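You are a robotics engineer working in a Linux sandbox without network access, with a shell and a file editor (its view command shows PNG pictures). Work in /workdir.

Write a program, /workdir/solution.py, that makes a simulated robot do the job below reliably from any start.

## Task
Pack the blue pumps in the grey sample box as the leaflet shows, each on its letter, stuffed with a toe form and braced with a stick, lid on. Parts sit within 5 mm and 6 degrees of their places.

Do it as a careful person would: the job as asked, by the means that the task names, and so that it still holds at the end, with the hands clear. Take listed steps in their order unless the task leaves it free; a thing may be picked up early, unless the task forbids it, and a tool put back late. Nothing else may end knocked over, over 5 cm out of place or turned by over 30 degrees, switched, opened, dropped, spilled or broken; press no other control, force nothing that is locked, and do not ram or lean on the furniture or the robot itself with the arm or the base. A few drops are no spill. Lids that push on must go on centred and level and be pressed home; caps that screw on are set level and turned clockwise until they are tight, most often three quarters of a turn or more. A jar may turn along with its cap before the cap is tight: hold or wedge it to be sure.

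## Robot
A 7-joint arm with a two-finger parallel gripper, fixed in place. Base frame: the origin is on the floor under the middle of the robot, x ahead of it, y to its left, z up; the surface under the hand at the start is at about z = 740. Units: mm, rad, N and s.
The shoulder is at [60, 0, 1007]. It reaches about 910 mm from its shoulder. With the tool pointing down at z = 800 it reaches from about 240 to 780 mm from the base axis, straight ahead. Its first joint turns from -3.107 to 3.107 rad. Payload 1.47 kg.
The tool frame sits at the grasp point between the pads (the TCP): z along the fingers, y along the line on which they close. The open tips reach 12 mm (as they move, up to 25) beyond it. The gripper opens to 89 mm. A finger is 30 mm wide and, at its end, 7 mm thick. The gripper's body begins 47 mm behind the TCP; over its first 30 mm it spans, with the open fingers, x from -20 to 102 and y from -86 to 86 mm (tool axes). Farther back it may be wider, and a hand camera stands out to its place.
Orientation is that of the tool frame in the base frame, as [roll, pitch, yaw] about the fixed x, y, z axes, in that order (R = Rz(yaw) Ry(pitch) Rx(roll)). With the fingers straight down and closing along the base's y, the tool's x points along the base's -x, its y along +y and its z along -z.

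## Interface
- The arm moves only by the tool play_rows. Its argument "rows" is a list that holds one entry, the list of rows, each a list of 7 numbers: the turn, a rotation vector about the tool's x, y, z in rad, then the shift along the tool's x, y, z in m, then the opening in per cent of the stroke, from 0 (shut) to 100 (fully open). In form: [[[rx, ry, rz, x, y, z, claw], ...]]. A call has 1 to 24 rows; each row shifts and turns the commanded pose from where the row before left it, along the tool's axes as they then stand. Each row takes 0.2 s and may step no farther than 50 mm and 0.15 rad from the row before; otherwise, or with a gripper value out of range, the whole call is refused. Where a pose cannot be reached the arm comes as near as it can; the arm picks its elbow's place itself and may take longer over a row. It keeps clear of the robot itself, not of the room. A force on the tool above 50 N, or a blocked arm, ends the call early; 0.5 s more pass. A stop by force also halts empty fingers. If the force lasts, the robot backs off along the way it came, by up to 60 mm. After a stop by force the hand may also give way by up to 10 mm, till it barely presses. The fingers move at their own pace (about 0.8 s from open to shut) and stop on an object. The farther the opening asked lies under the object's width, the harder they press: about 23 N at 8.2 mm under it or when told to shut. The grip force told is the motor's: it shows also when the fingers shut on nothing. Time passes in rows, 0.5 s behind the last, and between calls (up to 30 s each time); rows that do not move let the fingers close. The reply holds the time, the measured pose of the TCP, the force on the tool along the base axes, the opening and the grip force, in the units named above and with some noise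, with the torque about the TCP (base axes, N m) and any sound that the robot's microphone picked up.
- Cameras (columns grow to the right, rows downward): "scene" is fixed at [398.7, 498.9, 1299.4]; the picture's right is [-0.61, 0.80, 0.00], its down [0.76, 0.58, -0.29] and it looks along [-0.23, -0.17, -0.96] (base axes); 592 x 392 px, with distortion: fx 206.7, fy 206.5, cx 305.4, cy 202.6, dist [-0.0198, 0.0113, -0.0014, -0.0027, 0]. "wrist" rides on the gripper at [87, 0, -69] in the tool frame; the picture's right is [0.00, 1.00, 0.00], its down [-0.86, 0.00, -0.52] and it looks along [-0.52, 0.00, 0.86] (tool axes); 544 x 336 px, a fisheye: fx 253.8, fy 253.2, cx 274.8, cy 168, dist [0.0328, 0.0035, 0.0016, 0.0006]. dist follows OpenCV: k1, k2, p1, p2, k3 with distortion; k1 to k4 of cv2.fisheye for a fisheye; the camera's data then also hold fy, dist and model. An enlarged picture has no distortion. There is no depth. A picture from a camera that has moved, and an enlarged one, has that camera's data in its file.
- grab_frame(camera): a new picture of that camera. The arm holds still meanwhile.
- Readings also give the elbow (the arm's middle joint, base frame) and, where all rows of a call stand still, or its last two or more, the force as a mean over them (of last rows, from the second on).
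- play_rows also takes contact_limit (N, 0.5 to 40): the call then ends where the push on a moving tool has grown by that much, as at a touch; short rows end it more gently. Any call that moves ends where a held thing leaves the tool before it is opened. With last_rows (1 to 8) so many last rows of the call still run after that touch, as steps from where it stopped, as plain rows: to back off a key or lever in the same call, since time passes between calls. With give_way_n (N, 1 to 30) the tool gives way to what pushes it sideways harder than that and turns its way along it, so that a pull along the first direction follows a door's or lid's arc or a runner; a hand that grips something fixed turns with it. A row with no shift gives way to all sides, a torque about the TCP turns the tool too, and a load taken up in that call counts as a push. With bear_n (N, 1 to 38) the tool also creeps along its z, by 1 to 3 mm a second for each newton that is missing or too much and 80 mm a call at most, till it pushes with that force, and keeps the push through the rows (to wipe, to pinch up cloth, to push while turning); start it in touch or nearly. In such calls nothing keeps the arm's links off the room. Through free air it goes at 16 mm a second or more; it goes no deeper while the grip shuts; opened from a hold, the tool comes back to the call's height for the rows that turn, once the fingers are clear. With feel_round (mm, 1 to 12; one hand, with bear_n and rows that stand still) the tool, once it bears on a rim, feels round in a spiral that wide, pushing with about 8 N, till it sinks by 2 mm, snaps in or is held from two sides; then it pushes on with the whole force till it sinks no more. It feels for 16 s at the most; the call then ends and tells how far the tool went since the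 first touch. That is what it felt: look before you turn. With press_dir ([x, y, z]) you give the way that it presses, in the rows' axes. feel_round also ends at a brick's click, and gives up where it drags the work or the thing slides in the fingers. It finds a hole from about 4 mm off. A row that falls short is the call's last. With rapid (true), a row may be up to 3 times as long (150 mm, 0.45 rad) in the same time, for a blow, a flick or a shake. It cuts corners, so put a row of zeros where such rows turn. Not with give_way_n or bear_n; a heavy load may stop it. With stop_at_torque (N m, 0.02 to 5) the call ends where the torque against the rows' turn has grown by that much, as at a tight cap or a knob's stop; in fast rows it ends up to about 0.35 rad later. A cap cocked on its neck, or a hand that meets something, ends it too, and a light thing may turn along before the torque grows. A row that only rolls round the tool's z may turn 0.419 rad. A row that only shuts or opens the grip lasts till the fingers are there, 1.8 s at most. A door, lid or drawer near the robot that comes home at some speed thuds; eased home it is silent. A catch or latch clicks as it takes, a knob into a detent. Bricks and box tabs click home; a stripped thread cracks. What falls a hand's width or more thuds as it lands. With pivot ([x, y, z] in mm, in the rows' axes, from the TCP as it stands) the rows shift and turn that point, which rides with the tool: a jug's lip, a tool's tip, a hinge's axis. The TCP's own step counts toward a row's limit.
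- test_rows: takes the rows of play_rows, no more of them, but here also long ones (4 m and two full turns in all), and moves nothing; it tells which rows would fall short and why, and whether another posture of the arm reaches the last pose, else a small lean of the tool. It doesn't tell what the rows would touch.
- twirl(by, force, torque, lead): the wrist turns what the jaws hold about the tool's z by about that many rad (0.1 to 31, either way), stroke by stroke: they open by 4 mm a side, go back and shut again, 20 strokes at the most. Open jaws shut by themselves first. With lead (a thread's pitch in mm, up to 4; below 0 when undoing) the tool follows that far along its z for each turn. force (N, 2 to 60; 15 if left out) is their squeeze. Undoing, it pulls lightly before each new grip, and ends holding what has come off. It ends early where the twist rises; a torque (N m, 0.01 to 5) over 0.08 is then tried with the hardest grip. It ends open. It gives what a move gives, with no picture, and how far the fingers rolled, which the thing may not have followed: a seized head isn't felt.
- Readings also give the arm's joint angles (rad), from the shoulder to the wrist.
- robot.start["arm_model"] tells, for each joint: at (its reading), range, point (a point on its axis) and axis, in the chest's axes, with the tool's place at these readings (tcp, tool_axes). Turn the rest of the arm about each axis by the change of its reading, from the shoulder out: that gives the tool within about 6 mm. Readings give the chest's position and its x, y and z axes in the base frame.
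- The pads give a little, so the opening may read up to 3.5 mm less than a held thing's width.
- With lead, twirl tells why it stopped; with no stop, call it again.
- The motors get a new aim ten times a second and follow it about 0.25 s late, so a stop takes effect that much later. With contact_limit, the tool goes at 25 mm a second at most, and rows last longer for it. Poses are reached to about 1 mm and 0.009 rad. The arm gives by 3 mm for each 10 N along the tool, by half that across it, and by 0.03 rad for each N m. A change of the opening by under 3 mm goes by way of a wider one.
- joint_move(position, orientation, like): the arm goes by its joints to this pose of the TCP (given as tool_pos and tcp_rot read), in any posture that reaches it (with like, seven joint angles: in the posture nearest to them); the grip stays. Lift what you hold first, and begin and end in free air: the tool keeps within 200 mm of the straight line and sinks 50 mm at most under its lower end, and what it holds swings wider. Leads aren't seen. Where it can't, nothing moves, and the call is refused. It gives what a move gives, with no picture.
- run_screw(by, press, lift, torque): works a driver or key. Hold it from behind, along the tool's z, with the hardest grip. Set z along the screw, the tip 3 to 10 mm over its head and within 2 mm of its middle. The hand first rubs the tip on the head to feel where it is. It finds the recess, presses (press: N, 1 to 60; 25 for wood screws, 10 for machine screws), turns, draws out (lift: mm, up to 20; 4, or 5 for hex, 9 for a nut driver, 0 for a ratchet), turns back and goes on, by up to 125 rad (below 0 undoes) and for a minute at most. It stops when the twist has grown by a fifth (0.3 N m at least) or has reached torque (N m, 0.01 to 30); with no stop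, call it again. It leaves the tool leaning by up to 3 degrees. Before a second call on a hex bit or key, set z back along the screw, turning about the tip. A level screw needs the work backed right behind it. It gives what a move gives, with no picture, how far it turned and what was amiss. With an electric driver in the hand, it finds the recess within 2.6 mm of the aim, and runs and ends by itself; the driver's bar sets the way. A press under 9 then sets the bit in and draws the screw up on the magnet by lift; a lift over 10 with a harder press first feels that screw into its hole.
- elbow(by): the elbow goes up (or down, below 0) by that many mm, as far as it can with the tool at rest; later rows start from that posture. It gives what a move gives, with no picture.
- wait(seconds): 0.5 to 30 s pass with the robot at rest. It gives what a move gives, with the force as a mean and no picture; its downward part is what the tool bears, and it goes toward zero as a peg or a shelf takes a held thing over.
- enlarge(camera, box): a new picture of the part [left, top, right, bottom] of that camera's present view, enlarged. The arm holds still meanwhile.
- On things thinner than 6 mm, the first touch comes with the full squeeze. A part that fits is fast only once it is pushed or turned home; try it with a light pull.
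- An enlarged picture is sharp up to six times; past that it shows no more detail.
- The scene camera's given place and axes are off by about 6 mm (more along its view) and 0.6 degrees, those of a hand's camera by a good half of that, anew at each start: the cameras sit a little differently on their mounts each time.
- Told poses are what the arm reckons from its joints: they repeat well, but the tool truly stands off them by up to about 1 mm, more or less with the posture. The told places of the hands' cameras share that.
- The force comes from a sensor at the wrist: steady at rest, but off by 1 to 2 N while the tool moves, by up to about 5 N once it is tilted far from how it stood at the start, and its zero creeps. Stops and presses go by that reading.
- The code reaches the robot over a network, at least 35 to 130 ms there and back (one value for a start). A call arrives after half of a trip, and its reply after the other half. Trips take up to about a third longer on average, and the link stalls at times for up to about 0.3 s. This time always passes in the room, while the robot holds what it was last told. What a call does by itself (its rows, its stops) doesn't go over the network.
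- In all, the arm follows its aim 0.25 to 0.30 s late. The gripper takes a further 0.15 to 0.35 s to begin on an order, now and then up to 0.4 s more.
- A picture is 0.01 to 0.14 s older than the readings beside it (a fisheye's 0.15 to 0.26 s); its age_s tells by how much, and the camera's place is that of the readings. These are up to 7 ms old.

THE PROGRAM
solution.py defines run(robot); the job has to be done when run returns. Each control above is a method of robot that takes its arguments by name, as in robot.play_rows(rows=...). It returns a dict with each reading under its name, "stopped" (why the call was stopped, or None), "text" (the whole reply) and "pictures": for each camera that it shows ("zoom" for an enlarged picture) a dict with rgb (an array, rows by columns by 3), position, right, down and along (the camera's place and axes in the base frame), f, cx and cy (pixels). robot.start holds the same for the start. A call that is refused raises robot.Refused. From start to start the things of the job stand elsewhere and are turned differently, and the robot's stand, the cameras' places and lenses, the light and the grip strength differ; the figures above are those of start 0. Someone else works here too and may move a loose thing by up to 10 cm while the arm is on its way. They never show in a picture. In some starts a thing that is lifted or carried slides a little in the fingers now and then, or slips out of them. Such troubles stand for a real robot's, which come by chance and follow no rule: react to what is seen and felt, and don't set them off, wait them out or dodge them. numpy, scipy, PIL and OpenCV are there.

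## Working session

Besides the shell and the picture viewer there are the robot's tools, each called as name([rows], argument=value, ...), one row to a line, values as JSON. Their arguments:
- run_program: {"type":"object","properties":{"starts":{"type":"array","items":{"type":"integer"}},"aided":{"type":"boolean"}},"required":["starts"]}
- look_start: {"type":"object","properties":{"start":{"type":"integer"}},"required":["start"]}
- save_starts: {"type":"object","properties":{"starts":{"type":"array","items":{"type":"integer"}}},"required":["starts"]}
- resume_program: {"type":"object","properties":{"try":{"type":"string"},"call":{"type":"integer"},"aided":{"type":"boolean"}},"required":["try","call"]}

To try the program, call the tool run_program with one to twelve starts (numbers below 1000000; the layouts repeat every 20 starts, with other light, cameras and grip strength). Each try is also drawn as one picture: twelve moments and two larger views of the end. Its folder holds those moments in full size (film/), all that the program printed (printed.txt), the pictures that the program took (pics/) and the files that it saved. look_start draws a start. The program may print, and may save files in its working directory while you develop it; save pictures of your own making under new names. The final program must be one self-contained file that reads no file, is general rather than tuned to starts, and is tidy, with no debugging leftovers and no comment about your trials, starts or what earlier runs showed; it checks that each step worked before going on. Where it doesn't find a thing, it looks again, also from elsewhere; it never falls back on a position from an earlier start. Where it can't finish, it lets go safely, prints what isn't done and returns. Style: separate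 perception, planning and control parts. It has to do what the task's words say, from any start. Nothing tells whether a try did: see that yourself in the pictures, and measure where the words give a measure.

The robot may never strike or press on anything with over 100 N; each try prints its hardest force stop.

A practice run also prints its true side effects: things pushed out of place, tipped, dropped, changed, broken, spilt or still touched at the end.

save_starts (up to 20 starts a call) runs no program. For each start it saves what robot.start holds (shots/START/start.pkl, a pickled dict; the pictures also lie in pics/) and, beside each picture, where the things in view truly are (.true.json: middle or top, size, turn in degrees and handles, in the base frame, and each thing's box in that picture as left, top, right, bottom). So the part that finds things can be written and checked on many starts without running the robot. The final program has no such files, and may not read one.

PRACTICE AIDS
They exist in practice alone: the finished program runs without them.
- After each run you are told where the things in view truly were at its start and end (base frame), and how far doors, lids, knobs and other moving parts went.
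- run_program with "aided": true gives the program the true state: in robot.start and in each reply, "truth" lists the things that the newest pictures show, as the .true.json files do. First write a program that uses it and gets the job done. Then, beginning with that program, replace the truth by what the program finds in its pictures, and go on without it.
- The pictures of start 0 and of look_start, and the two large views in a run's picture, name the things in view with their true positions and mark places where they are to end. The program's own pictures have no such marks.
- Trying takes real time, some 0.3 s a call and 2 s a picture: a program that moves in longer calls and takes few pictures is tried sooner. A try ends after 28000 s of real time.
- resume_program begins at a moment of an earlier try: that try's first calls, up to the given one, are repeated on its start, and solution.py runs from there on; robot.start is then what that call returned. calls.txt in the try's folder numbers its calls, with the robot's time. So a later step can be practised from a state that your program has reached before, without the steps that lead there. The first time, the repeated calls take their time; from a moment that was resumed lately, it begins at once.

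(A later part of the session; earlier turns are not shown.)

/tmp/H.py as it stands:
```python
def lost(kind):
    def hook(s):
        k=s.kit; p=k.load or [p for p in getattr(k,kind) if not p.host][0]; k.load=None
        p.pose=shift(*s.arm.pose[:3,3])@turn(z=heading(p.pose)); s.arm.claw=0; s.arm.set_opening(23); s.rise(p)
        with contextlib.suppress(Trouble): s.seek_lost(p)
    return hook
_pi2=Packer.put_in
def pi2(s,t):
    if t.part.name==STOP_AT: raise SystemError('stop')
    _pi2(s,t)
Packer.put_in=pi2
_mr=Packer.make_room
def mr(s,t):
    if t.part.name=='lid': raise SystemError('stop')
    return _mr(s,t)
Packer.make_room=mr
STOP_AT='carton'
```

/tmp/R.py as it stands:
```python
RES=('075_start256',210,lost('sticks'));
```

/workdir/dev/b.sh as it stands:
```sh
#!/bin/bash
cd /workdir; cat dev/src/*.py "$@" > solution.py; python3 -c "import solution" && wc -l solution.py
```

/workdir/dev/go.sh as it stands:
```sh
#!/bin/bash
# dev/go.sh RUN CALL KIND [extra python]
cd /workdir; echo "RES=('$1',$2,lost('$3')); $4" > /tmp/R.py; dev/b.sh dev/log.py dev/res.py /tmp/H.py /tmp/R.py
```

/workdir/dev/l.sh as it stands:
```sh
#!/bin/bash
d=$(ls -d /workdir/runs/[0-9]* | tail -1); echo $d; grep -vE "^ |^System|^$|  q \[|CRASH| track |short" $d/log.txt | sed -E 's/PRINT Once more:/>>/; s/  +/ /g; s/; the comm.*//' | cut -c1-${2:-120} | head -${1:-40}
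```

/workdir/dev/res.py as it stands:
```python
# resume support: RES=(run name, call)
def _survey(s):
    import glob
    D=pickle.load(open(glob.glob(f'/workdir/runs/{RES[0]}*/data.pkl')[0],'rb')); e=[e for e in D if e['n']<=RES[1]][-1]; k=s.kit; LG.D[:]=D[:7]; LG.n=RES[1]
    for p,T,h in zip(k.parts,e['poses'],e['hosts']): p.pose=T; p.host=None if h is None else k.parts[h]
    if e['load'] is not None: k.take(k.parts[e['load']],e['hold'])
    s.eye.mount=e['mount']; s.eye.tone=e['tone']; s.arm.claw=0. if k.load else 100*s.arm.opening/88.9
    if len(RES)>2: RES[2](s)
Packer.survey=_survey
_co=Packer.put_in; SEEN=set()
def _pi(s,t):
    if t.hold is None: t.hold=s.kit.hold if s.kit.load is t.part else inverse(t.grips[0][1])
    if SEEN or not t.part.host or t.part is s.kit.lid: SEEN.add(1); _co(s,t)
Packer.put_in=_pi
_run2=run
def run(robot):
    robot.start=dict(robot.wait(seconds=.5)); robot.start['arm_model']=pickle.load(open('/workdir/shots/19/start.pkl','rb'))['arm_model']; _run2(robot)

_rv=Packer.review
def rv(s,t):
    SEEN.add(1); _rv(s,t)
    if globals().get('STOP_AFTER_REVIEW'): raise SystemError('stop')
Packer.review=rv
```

resume_program(try="075_start252", call=169, aided=true)

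```text
start 252: the program ran to its end; ended at 553 s after 103 calls; force stops 0; side effects: none; picture: runs/076_start252/film.png
truly, at the start (base frame, mm): sample box middle [370.0, 357.0, 787.0], turned -41.0 degrees; sample box lid middle [126.0, 592.0, 756.0], turned 48.0 degrees; box divider middle [247.0, 264.0, 775.0], turned -46.0 degrees; left blue pump middle [553.0, 109.0, 781.0], turned -135.0 degrees; pulp toe form middle [572.0, 232.0, 755.0], turned -134.0 degrees; shoe stick middle [716.0, 201.0, 759.0], turned -128.0 degrees; right blue pump middle [478.0, 37.0, 781.0], turned -134.0 degrees; pulp toe form middle [632.0, 156.0, 755.0], turned -143.0 degrees; shoe stick middle [742.0, 235.0, 759.0], turned -128.0 degrees; drying sachet middle [694.0, 99.0, 748.0], turned -46.0 degrees; heel tip carton middle [332.0, 695.0, 752.0], turned -147.0 degrees; flannel middle [742.0, -97.0, 757.0], its own corners [[656.0, -161.0, 742.0], [757.0, -135.0, 742.0], [834.0, -45.0, 741.0], [714.0, -35.0, 741.0]], 23% lying open
truly, at the end (base frame, mm): sample box middle [370.0, 356.0, 787.0], turned -41.0 degrees; sample box lid middle [126.0, 592.0, 756.0], turned 48.0 degrees; box divider middle [353.0, 372.0, 777.0], turned -41.0 degrees; left blue pump middle [379.0, 403.0, 783.0], turned -131.0 degrees; pulp toe form middle [277.0, 369.0, 763.0], turned 50.0 degrees; shoe stick middle [345.0, 311.0, 780.0], turned -126.0 degrees; right blue pump middle [319.0, 333.0, 783.0], turned 50.0 degrees; pulp toe form middle [422.0, 368.0, 763.0], turned -131.0 degrees; shoe stick middle [353.0, 428.0, 781.0], turned 48.0 degrees; drying sachet middle [694.0, 99.0, 748.0], turned -46.0 degrees; heel tip carton middle [332.0, 695.0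, 752.0], turned -147.0 degrees; leaflet middle [510.0, 510.0, 963.0], turned -45.0 degrees; stick rest middle [726.0, 214.0, 750.0], turned -40.0 degrees
```

```bash
cd /workdir; dev/l.sh 30; dev/go.sh 075_start256 210 sticks
```

```text
/workdir/runs/076_start252
[352|180] #9 find_ stick OK m0.88 n192 c0.92 (2.8,0.7,-1.4,-0.7|t2/9) 
[352|180] FETCH stick
[352|180] DRAG stick
[366|184] #10 locat stick OK m0.81 n51 c0.91 (3.1,1.0,-1.3,-0.6|t2/9) 
[370|186] #11 still stick OK m0.77 n47 c0.71 (3.1,1.0,-1.3,-0.6|t2/9) fit(2.1,1.6,-0.0,-0.3|t2/9)
[392|201] #14 find_ stick OK m0.88 n177 c0.92 (1.9,0.5,-2.2,2.3|t2/45) 
[392|201] DRAG stick
[402|204] #15 locat stick OK m0.86 n93 c0.90 (2.0,0.9,-2.0,2.6|t2/45) 
[406|206] #16 still stick OK m0.83 n79 c0.65 (2.0,0.9,-2.0,2.6|t2/45) fit(2.6,0.9,-0.8,2.7|t2/45)
[433|222] #19 find_ stick OK m0.88 n128 c0.93 (2.1,1.5,2.3,-0.8|t5/9) 
[442|226] #20 locat stick OK m0.83 n56 c0.86 (0.7,1.0,1.4,-0.4|t5/9) 
[446|228] #21 still stick OK m0.79 n119 c0.73 (0.7,1.0,1.4,-0.4|t5/9) fit(-0.0,0.2,-1.3,-0.2|t5/9)
[450|230] shut 6.7 24.9
[455|232] DELIVER stick
[473|238] #22 locat box OK m0.50 n204 c0.46 (-1.1,-1.3,0.0,-0.1|t0/0) 
[473|238] #22 refit stick OK m0.79 n50 c0.56 (0.6,-2.0,3.7,0.1|t12/7) dh [ 0. 0.4 -2.5] [-0.3 1.8 -0.1]
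[482|241] #23 refit stick OK m0.56 n56 c0.42 (0.1,-2.3,4.3,1.2|t14/9) dh [-0.2 -0. 0.1] [-0. -0.7 0. ]
[484|242] STOP row 11: the force on the tool changed by as muc F [-0.1 -0.3 0.7] w 6.7
[491|246] SEATED stick est [-0. 1.1 -0.1] -0.1 true [-1.5 1.1 0.5] -1.0
[491|246] FETCH stick
[508|252] #25 locat stick OK m0.82 n101 c0.91 (0.0,0.8,0.0,-0.2|t0/27) 
[512|254] #26 still stick OK m0.83 n121 c0.80 (0.0,0.8,0.0,-0.2|t0/27) fit(-0.8,-0.1,0.0,-0.1|t0/27)
[516|256] shut 6.7 25.1
[521|258] DELIVER stick
[535|263] #27 locat box OK m0.61 n230 c0.66 (-1.2,-1.0,0.0,-0.1|t0/0) 
[535|263] #27 refit stick OK m0.69 n47 c0.61 (-0.3,2.5,-2.2,-4.4|t13/19) dh [ 0.3 -1. 1.6] [0.6 0.8 1.2]
[543|266] #28 refit stick OK m0.63 n47 c0.68 (0.2,0.2,1.8,-4.0|t13/20) dh [-0.5 1.3 -3.9] [-1. -0.2 -1. ]
[546|267] STOP row 13: the force on the tool changed by as muc F [0.1 0.4 0.5] w 6.7
[553|271] SEATED stick est [-1.5 1.8 -0.7] 0.6 true [ 0.5 0.8 -0.1] 4.0
[553|271] END cpu 28
2616 solution.py
```

resume_program(try="075_start256", call=210, aided=true)

```text
start 256: the program ran to its end; ended at 751 s after 176 calls; force stops 0; side effects: none; picture: runs/077_start256/film.png
truly, at the start (base frame, mm): sample box middle [505.0, 15.0, 787.0], turned -90.0 degrees; sample box lid middle [486.0, 314.0, 756.0], turned -6.0 degrees; box divider middle [361.0, 6.0, 775.0], turned -89.0 degrees; left blue pump middle [468.0, -314.0, 781.0], turned -180.0 degrees; pulp toe form middle [575.0, -245.0, 755.0], turned -170.0 degrees; shoe stick middle [666.0, -283.0, 759.0], turned 161.0 degrees; right blue pump middle [379.0, -314.0, 781.0], turned -180.0 degrees; pulp toe form middle [562.0, -329.0, 755.0], turned -180.0 degrees; shoe stick middle [706.0, -297.0, 759.0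], turned 161.0 degrees; drying sachet middle [550.0, -403.0, 748.0], turned -69.0 degrees; heel tip carton middle [744.0, 319.0, 752.0], turned 160.0 degrees; leaflet middle [722.0, 0.0, 963.0], turned -90.0 degrees
truly, at the end (base frame, mm): sample box middle [505.0, 15.0, 787.0], turned -90.0 degrees; sample box lid middle [486.0, 314.0, 756.0], turned -6.0 degrees; box divider middle [506.0, 38.0, 777.0], turned -89.0 degrees; left blue pump middle [546.0, 39.0, 783.0], turned -179.0 degrees; pulp toe form middle [548.0, -16.0, 763.0], turned -179.0 degrees; shoe stick middle [546.0, 72.0, 780.0], turned -173.0 degrees; right blue pump middle [454.0, 38.0, 783.0], turned 1.0 degrees; pulp toe form middle [453.0, 93.0, 763.0], turned 2.0 degrees; shoe stick middle [456.0, 5.0, 780.0], turned 8.0 degrees; drying sachet middle [550.0, -403.0, 748.0], turned -69.0 degrees; leaflet middle [722.0, 0.0, 963.0], turned -90.0 degrees; stick rest middle [677.0, -285.0, 750.0], turned -103.0 degrees
```

```bash
cd /workdir; dev/l.sh 30
```

```text
/workdir/runs/077_start256
[430|220] #9 find_ stick OK m0.83 n211 c0.90 (0.8,-0.1,-0.4,0.3|t8/11) 
[430|220] FETCH stick
[437|224] #10 locat stick OK m0.79 n81 c0.89 (-0.7,-0.2,-1.2,1.0|t7/11) 
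[442|226] #11 still stick OK m0.85 n122 c0.88 (-0.7,-0.2,-1.2,1.0|t7/11) fit(-0.2,0.5,-2.1,1.1|t6/11)
[446|228] shut 13.2 28.0
[446|228] >> the fingers have not closed on the stick.
[463|239] #14 find_ stick OK m0.85 n217 c0.90 (0.6,-0.5,-0.9,0.9|t9/11) 
[463|239] FETCH stick
[470|243] #15 locat stick OK m0.82 n64 c0.94 (1.7,0.3,-1.9,0.8|t9/11) 
[475|245] #16 still stick OK m0.84 n120 c0.89 (1.7,0.3,-1.9,0.8|t9/11) fit(-0.1,0.1,-1.9,1.2|t8/11)
[479|247] shut 13.6 27.8
[479|247] >> the fingers have not closed on the stick.
[497|258] #19 find_ stick OK m0.86 n215 c0.90 (-0.1,-0.1,-2.0,1.0|t9/11) 
[497|258] FETCH stick
[504|262] #20 locat stick OK m0.82 n65 c0.93 (0.2,-0.2,-3.1,1.1|t9/11) 
[508|264] #21 still stick OK m0.83 n122 c0.86 (0.2,-0.2,-3.1,1.1|t9/11) fit(0.9,-0.3,-2.7,1.5|t8/11)
[513|266] shut 14.0 28.1
[513|266] >> the fingers have not closed on the stick.
[530|277] #24 find_ stick OK m0.88 n125 c0.93 (1.2,-0.4,-1.0,1.6|t8/11) 
[530|277] FETCH stick
[536|280] #25 locat stick OK m0.82 n65 c0.91 (0.3,-0.2,-1.8,2.0|t7/11) 
[541|282] #26 still stick OK m0.79 n121 c0.90 (0.3,-0.2,-1.8,2.0|t7/11) fit(0.4,0.5,-2.2,1.7|t7/11)
[545|284] shut 13.6 28.2
[545|284] >> the fingers have not closed on the stick.
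[562|295] #29 find_ stick OK m0.87 n127 c0.93 (0.8,0.1,-0.9,1.6|t12/11) 
[562|295] FETCH stick
[568|299] #30 locat stick OK m0.80 n64 c0.93 (0.6,0.2,-1.9,2.0|t12/11) 
[573|301] #31 still stick OK m0.76 n122 c0.89 (0.6,0.2,-1.9,2.0|t12/11) fit(0.0,0.9,-2.7,2.1|t11/11)
[577|303] shut 13.6 27.6
[577|303] >> the fingers have not closed on the stick.
```

```bash
cd /workdir; ls; ls dev; wc -l dev/src/*; diff -r /tmp/src_074 dev/src | head -300
```

```text
dev
pics
runs
shots
solution.py
start0
aid.py
b.sh
ba.py
cal.pkl
cal_005.pkl
cam.py
chk.py
clean_035.py
d.sh
drop.py
e1.py
e2.py
e3.py
e4.py
ed.py
f_box.py
f_form.py
f_leaf.py
f_shoe.py
f_st.py
go.sh
kin.py
kits.pkl
l.sh
lib0.py
log.py
m.py
mont.py
off.py
p0.py
pts_005.npy
r.py
ref.pkl
res.py
s.sh
seat.py
shoe.npy
src
src_036
t1.py
t2.py
t_box.py
t_find.py
t_hold.py
t_hold2.py
t_lid.py
t_lid2.py
t_lidhold.py
t_mc.py
t_nom.py
t_plan.py
t_refit.py
t_review.py
t_shade.py
t_sim.py
t_slid.py
t_survey.py
truth.txt
v
x1.py
x2.py
x3.py
x4.py
x5.py
x6.py
xb.py
    90 dev/src/10_geometry.py
    86 dev/src/20_mesh.py
   365 dev/src/25_parts.py
   483 dev/src/30_vision.py
   257 dev/src/40_eye.py
   561 dev/src/50_planning.py
   100 dev/src/60_control.py
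   513 dev/src/70_job.py
  2455 total
diff -r /tmp/src_074/25_parts.py dev/src/25_parts.py
292,293c292,295
<         # A stick is held off its middle, so it may swing round until it hangs straight down.
<         self.sticks[0].sag = self.sticks[1].sag = 0.75 * STICK_LENGTH
---
>         for stick in self.sticks:
>             # It is held off its middle, so it may swing round until it hangs straight down.
>             stick.sag = 0.75 * STICK_LENGTH
>             stick.tumbles = [(0, 0, 5), (0, 0, 20), (0, 9, 17), (0, -9, 17)]
diff -r /tmp/src_074/40_eye.py dev/src/40_eye.py
13a14,18
> def grain(shape):
>     """The size of the cells in which to search for a shape."""
>     return np.clip(shape.radius / 22, 3, 7)
> 
> 
74c79
<         cell = np.clip(part.shape.radius / 22, 3, 7)
---
>         cell = grain(part.shape)
93a99,107
>     def _has_room(self, part, pose):
>         """Whether a pose is neither the place of the part's twin nor, for a stick, in the wood of its rest."""
>         rest, twin = self.kit.rest, part.twin and part.twin.pose
>         if part not in self.kit.sticks:
>             return twin is None or gap(pose, twin)[0] > 20
>         in_rest = rest.pose is not None and rest.solids.at(rest.pose).clearance(part.solids, [pose]) < -4
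>         ends = None if twin is None else carry(inverse(twin) @ pose, [(-60, 0, 0), (60, 0, 0)])
>         return not in_rest and (twin is None or np.abs(ends[:, 1]).max() > 6 or abs(ends[:, 0].mean()) > 110)
> 
96c110
<         shape, others, twin = self._laden(part), self.scene(part), part.twin and part.twin.pose
---
>         shape, others = self._laden(part), self.scene(part)
101c115
<             if merit > best[0] and (twin is None or gap(guess.pose, twin)[0] > 20):
---
>             if merit > best[0] and self._has_room(part, guess.pose):
133,134c147,148
<         others, cell = self.scene(part), 6
<         chart = Chart(views, shift(*part.pose[:2, 3], TABLE), (560, 560), cell)
---
>         others, cell = self.scene(part), grain(part.shape)
>         chart = Chart(views, shift(*part.pose[:2, 3], TABLE), np.full(2, 95 * cell), cell)
145,146c159
<         if part.twin:
<             guesses = [guess for guess in guesses if gap(guess.pose, part.twin.pose)[0] > 35] or guesses
---
>         guesses = [guess for guess in guesses if self._has_room(part, guess.pose)] or guesses
148c161
<         best = fitted(best.shape, best.pose)
---
>         best = fitted(best.shape, between_ends(views, best.pose, others) if part in self.kit.sticks else best.pose)
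diff -r /tmp/src_074/70_job.py dev/src/70_job.py
119c119
<     def views_over(self, part, height):
---
>     def views_over(self, part, height, sides=((0, -1), (0, 1))):
121c121
<         return self.scan([(x, y + side * 0.15 * height) for side in (-1, 1)], height)
---
>         return self.scan((np.clip(x, 150, 250), np.clip(y, -330, 330)) + 0.15 * height * np.array(sides), height)
140a141,143
>             if part.fallen and part.tumbles and not self.kit.load:
>                 if self.eye.find_tumbled(part, self.views_over(part, 340, ((0, -1), (-2, 0), (0, 1)))):
>                     return
358,359d360
<         if part.tumbles and self.eye.find_tumbled(part, self.views_over(part, 380)):
<             return
459a461,462
>         with contextlib.suppress(Trouble):
>             self.back_off(task)
```

```bash
cd /workdir; cat dev/src/70_job.py
```

```text
# ======================================================================================
# The job
# ======================================================================================

ATTEMPTS = 7
SURVEYS = [[(250, 310), (190, 0), (250, -310)], [(150, -380), (240, -170), (240, 170), (150, 380)]]


class Packer:
    """Carries out the leaflet's steps and checks each of them."""

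    def __init__(self, robot):
        self.arm, self.kit = Arm(robot), Kit()
        self.eye, self.ways_back, self.doubted = Eye(self.kit), {}, {}

    # Moving

    def body(self):
        body = hand(self.arm.opening)
        return body + self.kit.load.solids.at(self.kit.hold) if self.kit.load else body

    def go(self, poses, **manner):
        if not self.arm.follow(poses, **manner):
            raise Trouble(self.arm.stopped)

    def creep(self, poses):
        self.go(poses, step=6, contact_limit=6)

    def rise(self, *ignored):
        kit, body, here = self.kit, self.body(), self.arm.pose
        around = room(kit.known(kit.load, *ignored))
        way = kit.load and way_inward(kit.station, around, body, here) or way_out(around, body, here)[0]
        self.creep(way)
        return way

    def pass_over(self, goal):
        """Goes over the table to near the goal."""
        load = self.kit.load
        first, *way = route(self.kit.station, self.body(), self.arm.pose, goal, load.sag if load else 0)
        self.creep([first])
        self.go(way, step=22 if load else 48)
        self.arm.raise_elbow()

    def unwind(self, goal):
        """Rights the shoulder if it has wound round too far to reach the goal; tells whether it did."""
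        pose = unwinding_pose(goal)
        if pose is None or self.kit.load or not self.arm.wound_up():
            return False
        self.pass_over(pose)
        self.arm.swing(pose, upright_posture(pose))
        return True

    def untangle(self):
        """Takes the arm by its joints into its usual posture, high up and near the robot."""
        bearing, _, _, *attitude = to_polar(self.arm.pose)
        with contextlib.suppress(Trouble):
            self.pass_over(from_polar([bearing, 330, TABLE + 320, *attitude]))
        if self.arm.pose[2, 3] > TABLE + 190:
            pose = from_polar([bearing, 340, TABLE + 340, 0, 0, -rad(31)])
            self.arm.swing(pose, upright_posture(pose))

    def travel(self, goal):
        if self.arm.tangled() and not self.kit.load:
            self.untangle()
        self.unwind(goal)
        self.pass_over(goal)
        if self.unwind(goal):
            self.pass_over(goal)
        self.creep([goal])

    # Looking

    def look(self):
        picture = self.arm.picture()
        if self.kit.load:
            self.kit.move(self.kit.load, self.arm.pose @ self.kit.hold)
        return self.eye.view(picture, self.arm.pose, self.arm.opening)

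    def look_from(self, pose):
        self.travel(pose)
        return self.look()

    def scan(self, places, height=420):
        station = self.kit.station
        return [self.look_from(lookout(station, carry(station.pose, (x, y, 0)), height)) for x, y in places]

    def find_table(self):
        """Looks to either side until the table's edges show; returns the views."""
        start, views = to_polar(self.arm.pose)[0], []
        for bearing in np.clip(start + np.array([0, -0.4, 0.4, -0.8, 0.8, -1.4, 1.4]), -2.0, 1.7):
            pose = overhead(carry(shift(*SHOULDER[:2]) @ turn(z=bearing), (440, 0, 0)), 440)
            with contextlib.suppress(Trouble):
                self.arm.swing(pose, upright_posture(pose))
                views.append(self.look())
                if self.eye.find_table(views):
                    return views
        raise Trouble("the table is not to be seen")

    def survey(self):
        """Finds all the things, and how the camera sits on the hand."""
        kit, eye = self.kit, self.eye
        views = self.find_table() + self.scan(SURVEYS[0])
        for part in kit.parts[1:]:
            eye.locate(part, views)
            if part is kit.lid:
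                eye.balance(views)
        for part in kit.parts:
            if part.pose is None:
                self.find(part)
        eye.tell_pumps_apart(views)
        eye.calibrate(views + self.views_of_box())

    def look_round(self):
        """Finds anew the things that lie loose on the table."""
        views = self.scan(SURVEYS[0])
        for part in self.kit.loose():
            self.eye.locate(part, views)

    def views_over(self, part, height, sides=((0, -1), (0, 1))):
        x, y, _ = carry(inverse(self.kit.station.pose), part.pose[:3, 3])
        return self.scan((np.clip(x, 150, 250), np.clip(y, -330, 330)) + 0.15 * height * np.array(sides), height)

    def views_of_box(self):
        return [self.look_from(self.kit.box.pose @ downward(0, 0, 215, spin)) for spin in (0, np.pi)]

    def inspect_box(self):
        """Views of the box from two sides, after its pose was refitted to them."""
        box = self.kit.box
        before, views = box.pose, self.views_of_box()
        self.find(box, views[-1])
        if gap(before, box.pose)[0] > 25:
            views = self.views_of_box()
        self.eye.track(box, views)
        return views

    def find(self, part, view=None):
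        """Looks for a part in the view at hand, then from above its last place, then everywhere."""
        if part.pose is not None:
            if view and self.eye.locate(part, [view], nearby=True):
                return
            if part.fallen and part.tumbles and not self.kit.load:
                if self.eye.find_tumbled(part, self.views_over(part, 340, ((0, -1), (-2, 0), (0, 1)))):
                    return
            above = raised(self.arm.pose, 130) if self.kit.load else lookout(self.kit.station, part.pose[:3, 3], 380)
            if self.eye.locate(part, [self.look_from(above)], nearby=True):
                return
        for places in () if self.kit.load else SURVEYS:
            if self.eye.locate(part, self.scan(places)):
                return
        raise Trouble(f"the {part.name} is not to be seen")

    def confirm(self, part):
        """Checks from here that a part and its neighbours are still where the plan has them."""
        planned, here, view = part.pose, self.arm.pose, self.look()
        self.find(part, view)
        distance, angle = gap(planned, part.pose)
        if distance > 9 or angle > rad(9) or gap(here, self.arm.pose)[0] > 3:
            raise Trouble(f"the {part.name} is not where it was")
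        for other in self.eye.missed(view, self.kit.loose(part)):
            before = other.pose
            if self.eye.locate(other, [view], nearby=True) and gap(before, other.pose)[0] > 9:
                self.find(other)
                raise Trouble(f"the {other.name} is not where it was")
        return view

    def vouch_for(self, things, view):
        """Whether a close view shows one of these things, or the first was found again where it was doubted."""
        part = things[0]
        found_again = part in self.doubted and gap(self.doubted[part], part.pose)[0] < 4
        return found_again or any(self.eye.still_there(thing, view) for thing in things)

    # Handling

    def come_down(self, part, way, opening):
        """Follows a way down to a part, looking before and after; returns how far off the plan was."""
        planned = part.pose
        self.arm.set_opening(opening)
        self.travel(way[0])
        self.confirm(part)
        self.creep([part.pose @ inverse(planned) @ pose for pose in way])
        if not self.vouch_for([part, *self.kit.riders(part)], self.look()):
            self.doubted[part] = part.pose
            raise Trouble(f"the {part.name} is not under the hand")
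        return part.pose @ inverse(planned)

    def stroke(self, part, tool, slide, hover):
        """Feels for a part's top with the finger tips, and slides them along while they bear on it."""
        self.creep([raised(tool, hover)])
        if self.arm.follow([raised(tool, -11)], step=2, contact_limit=3):
            raise Trouble(f"the {part.name} is not felt")
        self.arm.wipe(slide @ self.arm.pose, 4)

    def drag(self, part, way, tool, opening, slide):
        """Slides a part, in a pinch or under the finger tips, to where it can be gripped."""
        arm = self.arm
        tool = self.come_down(part, way, opening) @ tool
        if opening == TOUCH_OPENING:
            self.stroke(part, tool, slide, 5)
        else:
            self.creep([tool @ shift(z=-DRAG_STANDOFF), tool])
            arm.set_opening(opening - PINCH_ROOM - 6)
            arm.follow([raised(tool, 3), raised(slide @ tool, 3), slide @ tool], step=6, contact_limit=10)
            arm.set_opening(opening)
            self.go([arm.pose @ shift(z=-DRAG_STANDOFF)], step=6)
        part.pose = slide @ part.pose
        self.rise()
        self.find(part)

    def move_box(self, pinch, move):
        """Takes the box by its wall, and turns or shifts it a little."""
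        arm, box = self.arm, self.kit.box
        pinch = self.come_down(box, [raised(pinch, 45), raised(pinch, 30)], 18) @ pinch
        self.creep([pinch])
        arm.set_opening(0)
        if 1 < arm.opening < 4:
            self.go(straight(arm.pose, move @ arm.pose), step=4)
            self.kit.move(box, move @ box.pose)
        arm.set_opening(18)
        self.go([raised(arm.pose, 110)], step=12)
        self.find(box, self.look())

    def make_room(self, task):
        """Slides a part, or else the box, until the part can be gripped; returns the plan for that grip."""
        for tries_left in reversed(range(5)):
            if plan := plan_pick(self.kit, task):
                return plan
            if not tries_left:
                raise Trouble(f"the {task.part.name} does not slide")
            if plan := plan_drag(self.kit, task):
                self.drag(task.part, *plan)
            elif plan := plan_box_move(self.kit, task):
                self.move_box(*plan)
            else:
                self.look_round()
                raise Trouble(f"the {task.part.name} cannot be gripped where it lies")

    def fetch(self, task):
        arm, part = self.arm, task.part
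        grip, hold, way = self.make_room(task)
        if len(task.postures) and arm.pose[2, 2] < -0.3:
            self.find(part)
            for posture in task.postures:
                arm.swing(arm.pose_at(posture), posture)
        self.come_down(part, way, task.opening)
        tool = part.pose @ grip
        self.creep([tool @ shift(z=-task.standoff), tool])
        self.ways_back[part] = [*way, tool]
        self.close_on(task, hold)
        self.creep([raised(arm.pose, 16)])
        self.ways_back[part] = [*self.rise()[::-1], tool]

    def put_back(self):
        """Sets down what the hand holds where it was taken from."""
        kit, arm, way = self.kit, self.arm, self.ways_back[self.kit.load]
        self.travel(way[0])
        arm.follow(way, step=4, contact_limit=5)
        arm.set_opening(arm.opening + 14)
        kit.put(None, way[-1] @ kit.first_hold)
        self.go([arm.pose @ shift(z=-RETREAT)], step=5)
        self.rise()

    def close_on(self, task, hold):
        self.arm.set_opening(task.clasp)
        self.kit.take(task.part, hold)
        task.hold = hold
        if not task.fills(self.arm.opening):
            raise Trouble(f"the fingers have not closed on the {task.part.name}")

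    def sight_load(self, task, view):
        """Refits the load; tells whether it is seen."""
        seen = self.eye.refit_load(view)
        if task.needs_new_grip(self.kit.hold):
            raise Trouble(f"the {task.part.name} does not sit well in the fingers")
        return seen

    def sight_seat(self, task, view):
        """Refits the load and what guides it."""
        if not self.sight_load(task, view) and task.misses < 4:
            task.misses += 1
            raise Trouble(f"the {task.part.name} is not seen in the hand")
        for guide in task.guides:
            self.eye.track(guide, [view])
        if task.part is self.kit.lid and not self.vouch_for([task.host], view):
            doubted = task.host.pose
            self.find(task.host)
            self.doubted[task.host] = doubted
            raise Trouble("the box is not where it was")

    def deliver(self, task):
        kit, arm = self.kit, self.arm
        if task.part not in kit.sticks:  # A stick hardly shows against the table.
            self.sight_load(task, self.look())
        self.travel(raised(aloft(self.body(), task.tool_path(kit.hold)[0]), task.part.sag - SAG))
        self.sight_seat(task, self.confirm(kit.box) if task.guides else self.look())
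        path = task.tool_path(kit.hold)
        self.creep([aloft(self.body(), path[0]), *path[:task.last_look + 1]])
        self.sight_seat(task, self.look())
        path = task.tool_path(kit.hold)[task.last_look:]
        arm.follow(path, step=2, contact_limit=task.push)
        if gap(arm.pose, path[-1])[0] > task.slack:
            self.go([pose for pose in path[:0:-1] if pose[2, 3] > arm.pose[2, 3]] + path[:1], step=4)
            task.misses += 1
            raise Trouble(f"the {task.part.name} does not go in")
        arm.set_opening(task.release)
        kit.put(task.host, task.host.pose @ task.seat)
        self.go(task.lead_out(arm.pose), step=5)
        self.rise()

    def take_back(self, task):
        """Grips a part that sits badly as it was let go, and draws it out the way it went in."""
        seat = task.host.pose @ task.seat
        tool = seat @ task.misfit() @ inverse(seat) @ task.tool_path(task.hold)[-1]
        way = [*task.lead_out(tool), tool]
        self.arm.set_opening(task.release + 3)
        self.travel(aloft(self.body(), way[0]))
        if not self.arm.follow(way, step=4, contact_limit=5) and gap(self.arm.pose, tool)[0] > 4:
            raise Trouble(f"the {task.part.name} cannot be reached")
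        self.close_on(task, task.hold)
        self.go(task.tool_path(task.hold)[-2::-1], step=4)

    def tow_home(self, task):
        part, arm, seat = task.part, self.arm, task.host.pose @ task.seat
        tool, goal = part.pose @ task.hollow, seat @ task.hollow
        arm.set_opening(TOUCH_OPENING)
        self.travel(aloft(self.body(), tool))
        self.creep([tool])
        arm.set_opening(27)
        arm.follow([raised(tool, 3), raised(goal, 3), goal], step=2, contact_limit=10)
        arm.set_opening(TOUCH_OPENING)
        self.kit.move(part, arm.pose @ inverse(task.hollow))
        self.go([raised(arm.pose, RETREAT)], step=6)
        self.rise()

    def seated(self, task, views):
        return self.eye.track(task.part, views, SEATED) and task.in_place()

    def verify(self, task):
        """Makes sure that a part is in its place; if it is not, sets about putting it right."""
        kit, part = self.kit, task.part
        if self.seated(task, [self.look()]):
            return
        self.arm.set_opening(task.release)
        views = [*self.inspect_box(), self.look_from(aloft(self.body(), task.tool_path(task.hold)[-1]))]
        if task.host is not kit.box:
            self.eye.track(task.host, views)
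        if not self.eye.find_near(part, task.host.pose @ task.seat, views):
            self.seek_lost(part)
            raise Trouble(f"the {part.name} is not in the box")
        if task.in_place():
            return
        # What is still a little off after it was put right may just be hard to see.
        task.tolerance += 0.5
        if not kit.braced(part):
            (self.take_back if task.hollow is None else self.tow_home)(task)
        raise Trouble(f"the {part.name} sits badly")

    def seek_lost(self, part):
        """Looks for a part that has fallen. One that is nowhere else may be on its seat after all."""
        before = dict(vars(part))
        part.fall()
        try:
            self.find(part)
        except Trouble:
            if before["host"]:
                vars(part).update(before)
            raise

    def roll_over(self, task):
        try:
            self.fetch(task)
            self.deliver(task)
        except Trouble as trouble:
            print(f"Once more: {trouble}.")
            self.back_off(task)
        if self.kit.load:
            self.put_back()
        self.seek_lost(task.part)

    def set_upright(self, block):
        """Rolls a block that has fallen from face to face until its print is on top."""
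        for rolls in range(8):
            views = self.views_over(block, 300)
            if not self.eye.locate(block, views, nearby=True):
                self.find(block)
            elif block.lies_flat() and self.eye.shows_print(block, views):
                return block.keep(block.upright)
            else:
                block.keep((block.shape, block.solids))
                self.roll_over(rolling_task(self.kit, block, rolls > 0))
        raise Trouble(f"the {block.name} does not lie right side up")

    def stand_up(self, divider):
        for _ in range(4):
            standing, laying = righting_tasks(self.kit)
            self.roll_over(standing if plan_pick(self.kit, standing) else laying)
            if tilt(divider.pose) < rad(45):
                return
        raise Trouble("the divider does not stand")

    def press_home(self):
        """Presses on the lid's middle if it is down on the box; tells whether it is."""
        arm, reach = self.arm, finger_reach(TOUCH_OPENING)
        tool = shift(*carry(self.kit.lid.pose, LID_HEIGHT * UP)) @ downward(0, 0, reach, heading(self.kit.station.pose))
        home = at_height(tool, TABLE + BOX_HEIGHT + CARD + reach)
        self.travel(raised(home, 60))
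        felt = not arm.follow([raised(home, 35), raised(home, -5)], step=2, contact_limit=3)
        down = felt and arm.pose[2, 3] < home[2, 3] + 3
        if down:
            arm.wipe(arm.pose, 12)
        self.go([raised(home, 100)], step=15)
        return down

    def nudge_lid(self, across, stroke):
        start, end, from_top = plan_nudge(self.kit, across, stroke)
        self.travel(raised(start, 60))
        if from_top:
            self.stroke(self.kit.lid, start, end @ inverse(start), 12)
        else:
            self.creep([start])
            self.arm.follow([end], step=2, contact_limit=8)
            self.go([start], step=8)
        self.go([raised(start, 60)], step=12)

    def press_lid(self, task):
        """Nudges the lid off the box's rim if it rides there, and presses it home."""
        kit = self.kit
        self.arm.set_opening(TOUCH_OPENING)
        for nudge in (0, 7), (0, 7), (1, 5), (-1, 10), (0, 10), (1, 12):
            if not self.eye.find_lid_on_box(self.look_from(lookout(kit.station, kit.box.pose[:3, 3], 400))):
                self.seek_lost(kit.lid)
                raise Trouble("the lid is not on the box")
            if kit.lid.pose[2, 3] < TABLE + task.seat[2, 3] + 7 and self.press_home():
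                return
            self.nudge_lid(*nudge)
        raise Trouble("the lid does not go down")

    def back_off(self, task):
        """Gets clear after a trouble; looks for a load that is lost, and puts back one that sits badly."""
        kit, arm = self.kit, self.arm
        lost = kit.load is not None and not task.fills(arm.opening)
        if lost:
            arm.set_opening(max(task.release, arm.opening + 6))
            pose = arm.pose @ kit.hold
            over_seat = np.linalg.norm((pose - task.host.pose @ task.seat)[:2, 3]) < 60
            kit.put(task.host if over_seat else None, pose)
        self.rise(*[task.part] * lost)
        if lost and not task.part.host:
            self.seek_lost(task.part)
        if kit.load and task.needs_new_grip(kit.hold):
            task.misses += 1
            self.put_back()

    def insist(self, step, task):
        for attempt in range(ATTEMPTS):
            try:
                if attempt:
                    self.back_off(task)
                return step(task)
            except Trouble as trouble:
                print(f"Once more: {trouble}.")
        with contextlib.suppress(Trouble):
            self.back_off(task)
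        raise Trouble(f"the {task.part.name} is not packed")

    def put_in(self, task):
        if not task.part.host:
            if len(task.part.stances) > 1:
                self.set_upright(task.part)
            if task.part is self.kit.divider and tilt(task.part.pose) > rad(45):
                self.stand_up(task.part)
            if not self.kit.load:
                self.fetch(task)
            self.deliver(task)
        if task.part is self.kit.lid:
            self.press_lid(task)
        else:
            self.verify(task)

    def review(self, tasks):
        """Checks from afar, before the lid hides them, that the parts in the box have not been upset."""
        views = self.inspect_box()
        for task in dict.fromkeys(tasks):
            task.tolerance += task.leeway
            if not self.seated(task, views):
                self.insist(self.put_in, task)

    def pack(self):
        self.survey()
        *fillings, closing = packing_order(self.kit)
        for task in fillings:
            if task.part is self.kit.carton:
                # The lid goes out over the table's edge now, as that also makes room behind it.
                self.insist(self.make_room, closing)
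            self.insist(self.put_in, task)
        self.review(fillings)
        self.insist(self.put_in, closing)

    def give_up(self):
        self.rise()
        if self.kit.load:
            self.put_back()


def run(robot):
    packer = Packer(robot)
    try:
        packer.pack()
    except Trouble as trouble:
        kit = packer.kit
        left = [part.name for part in kit.parts[2:] if not part.host and part is not kit.rest]
        print(f"Not done: {trouble}. Still out of the box: {', '.join(left) or 'nothing'}.")
        with contextlib.suppress(Trouble):
            packer.give_up()
```

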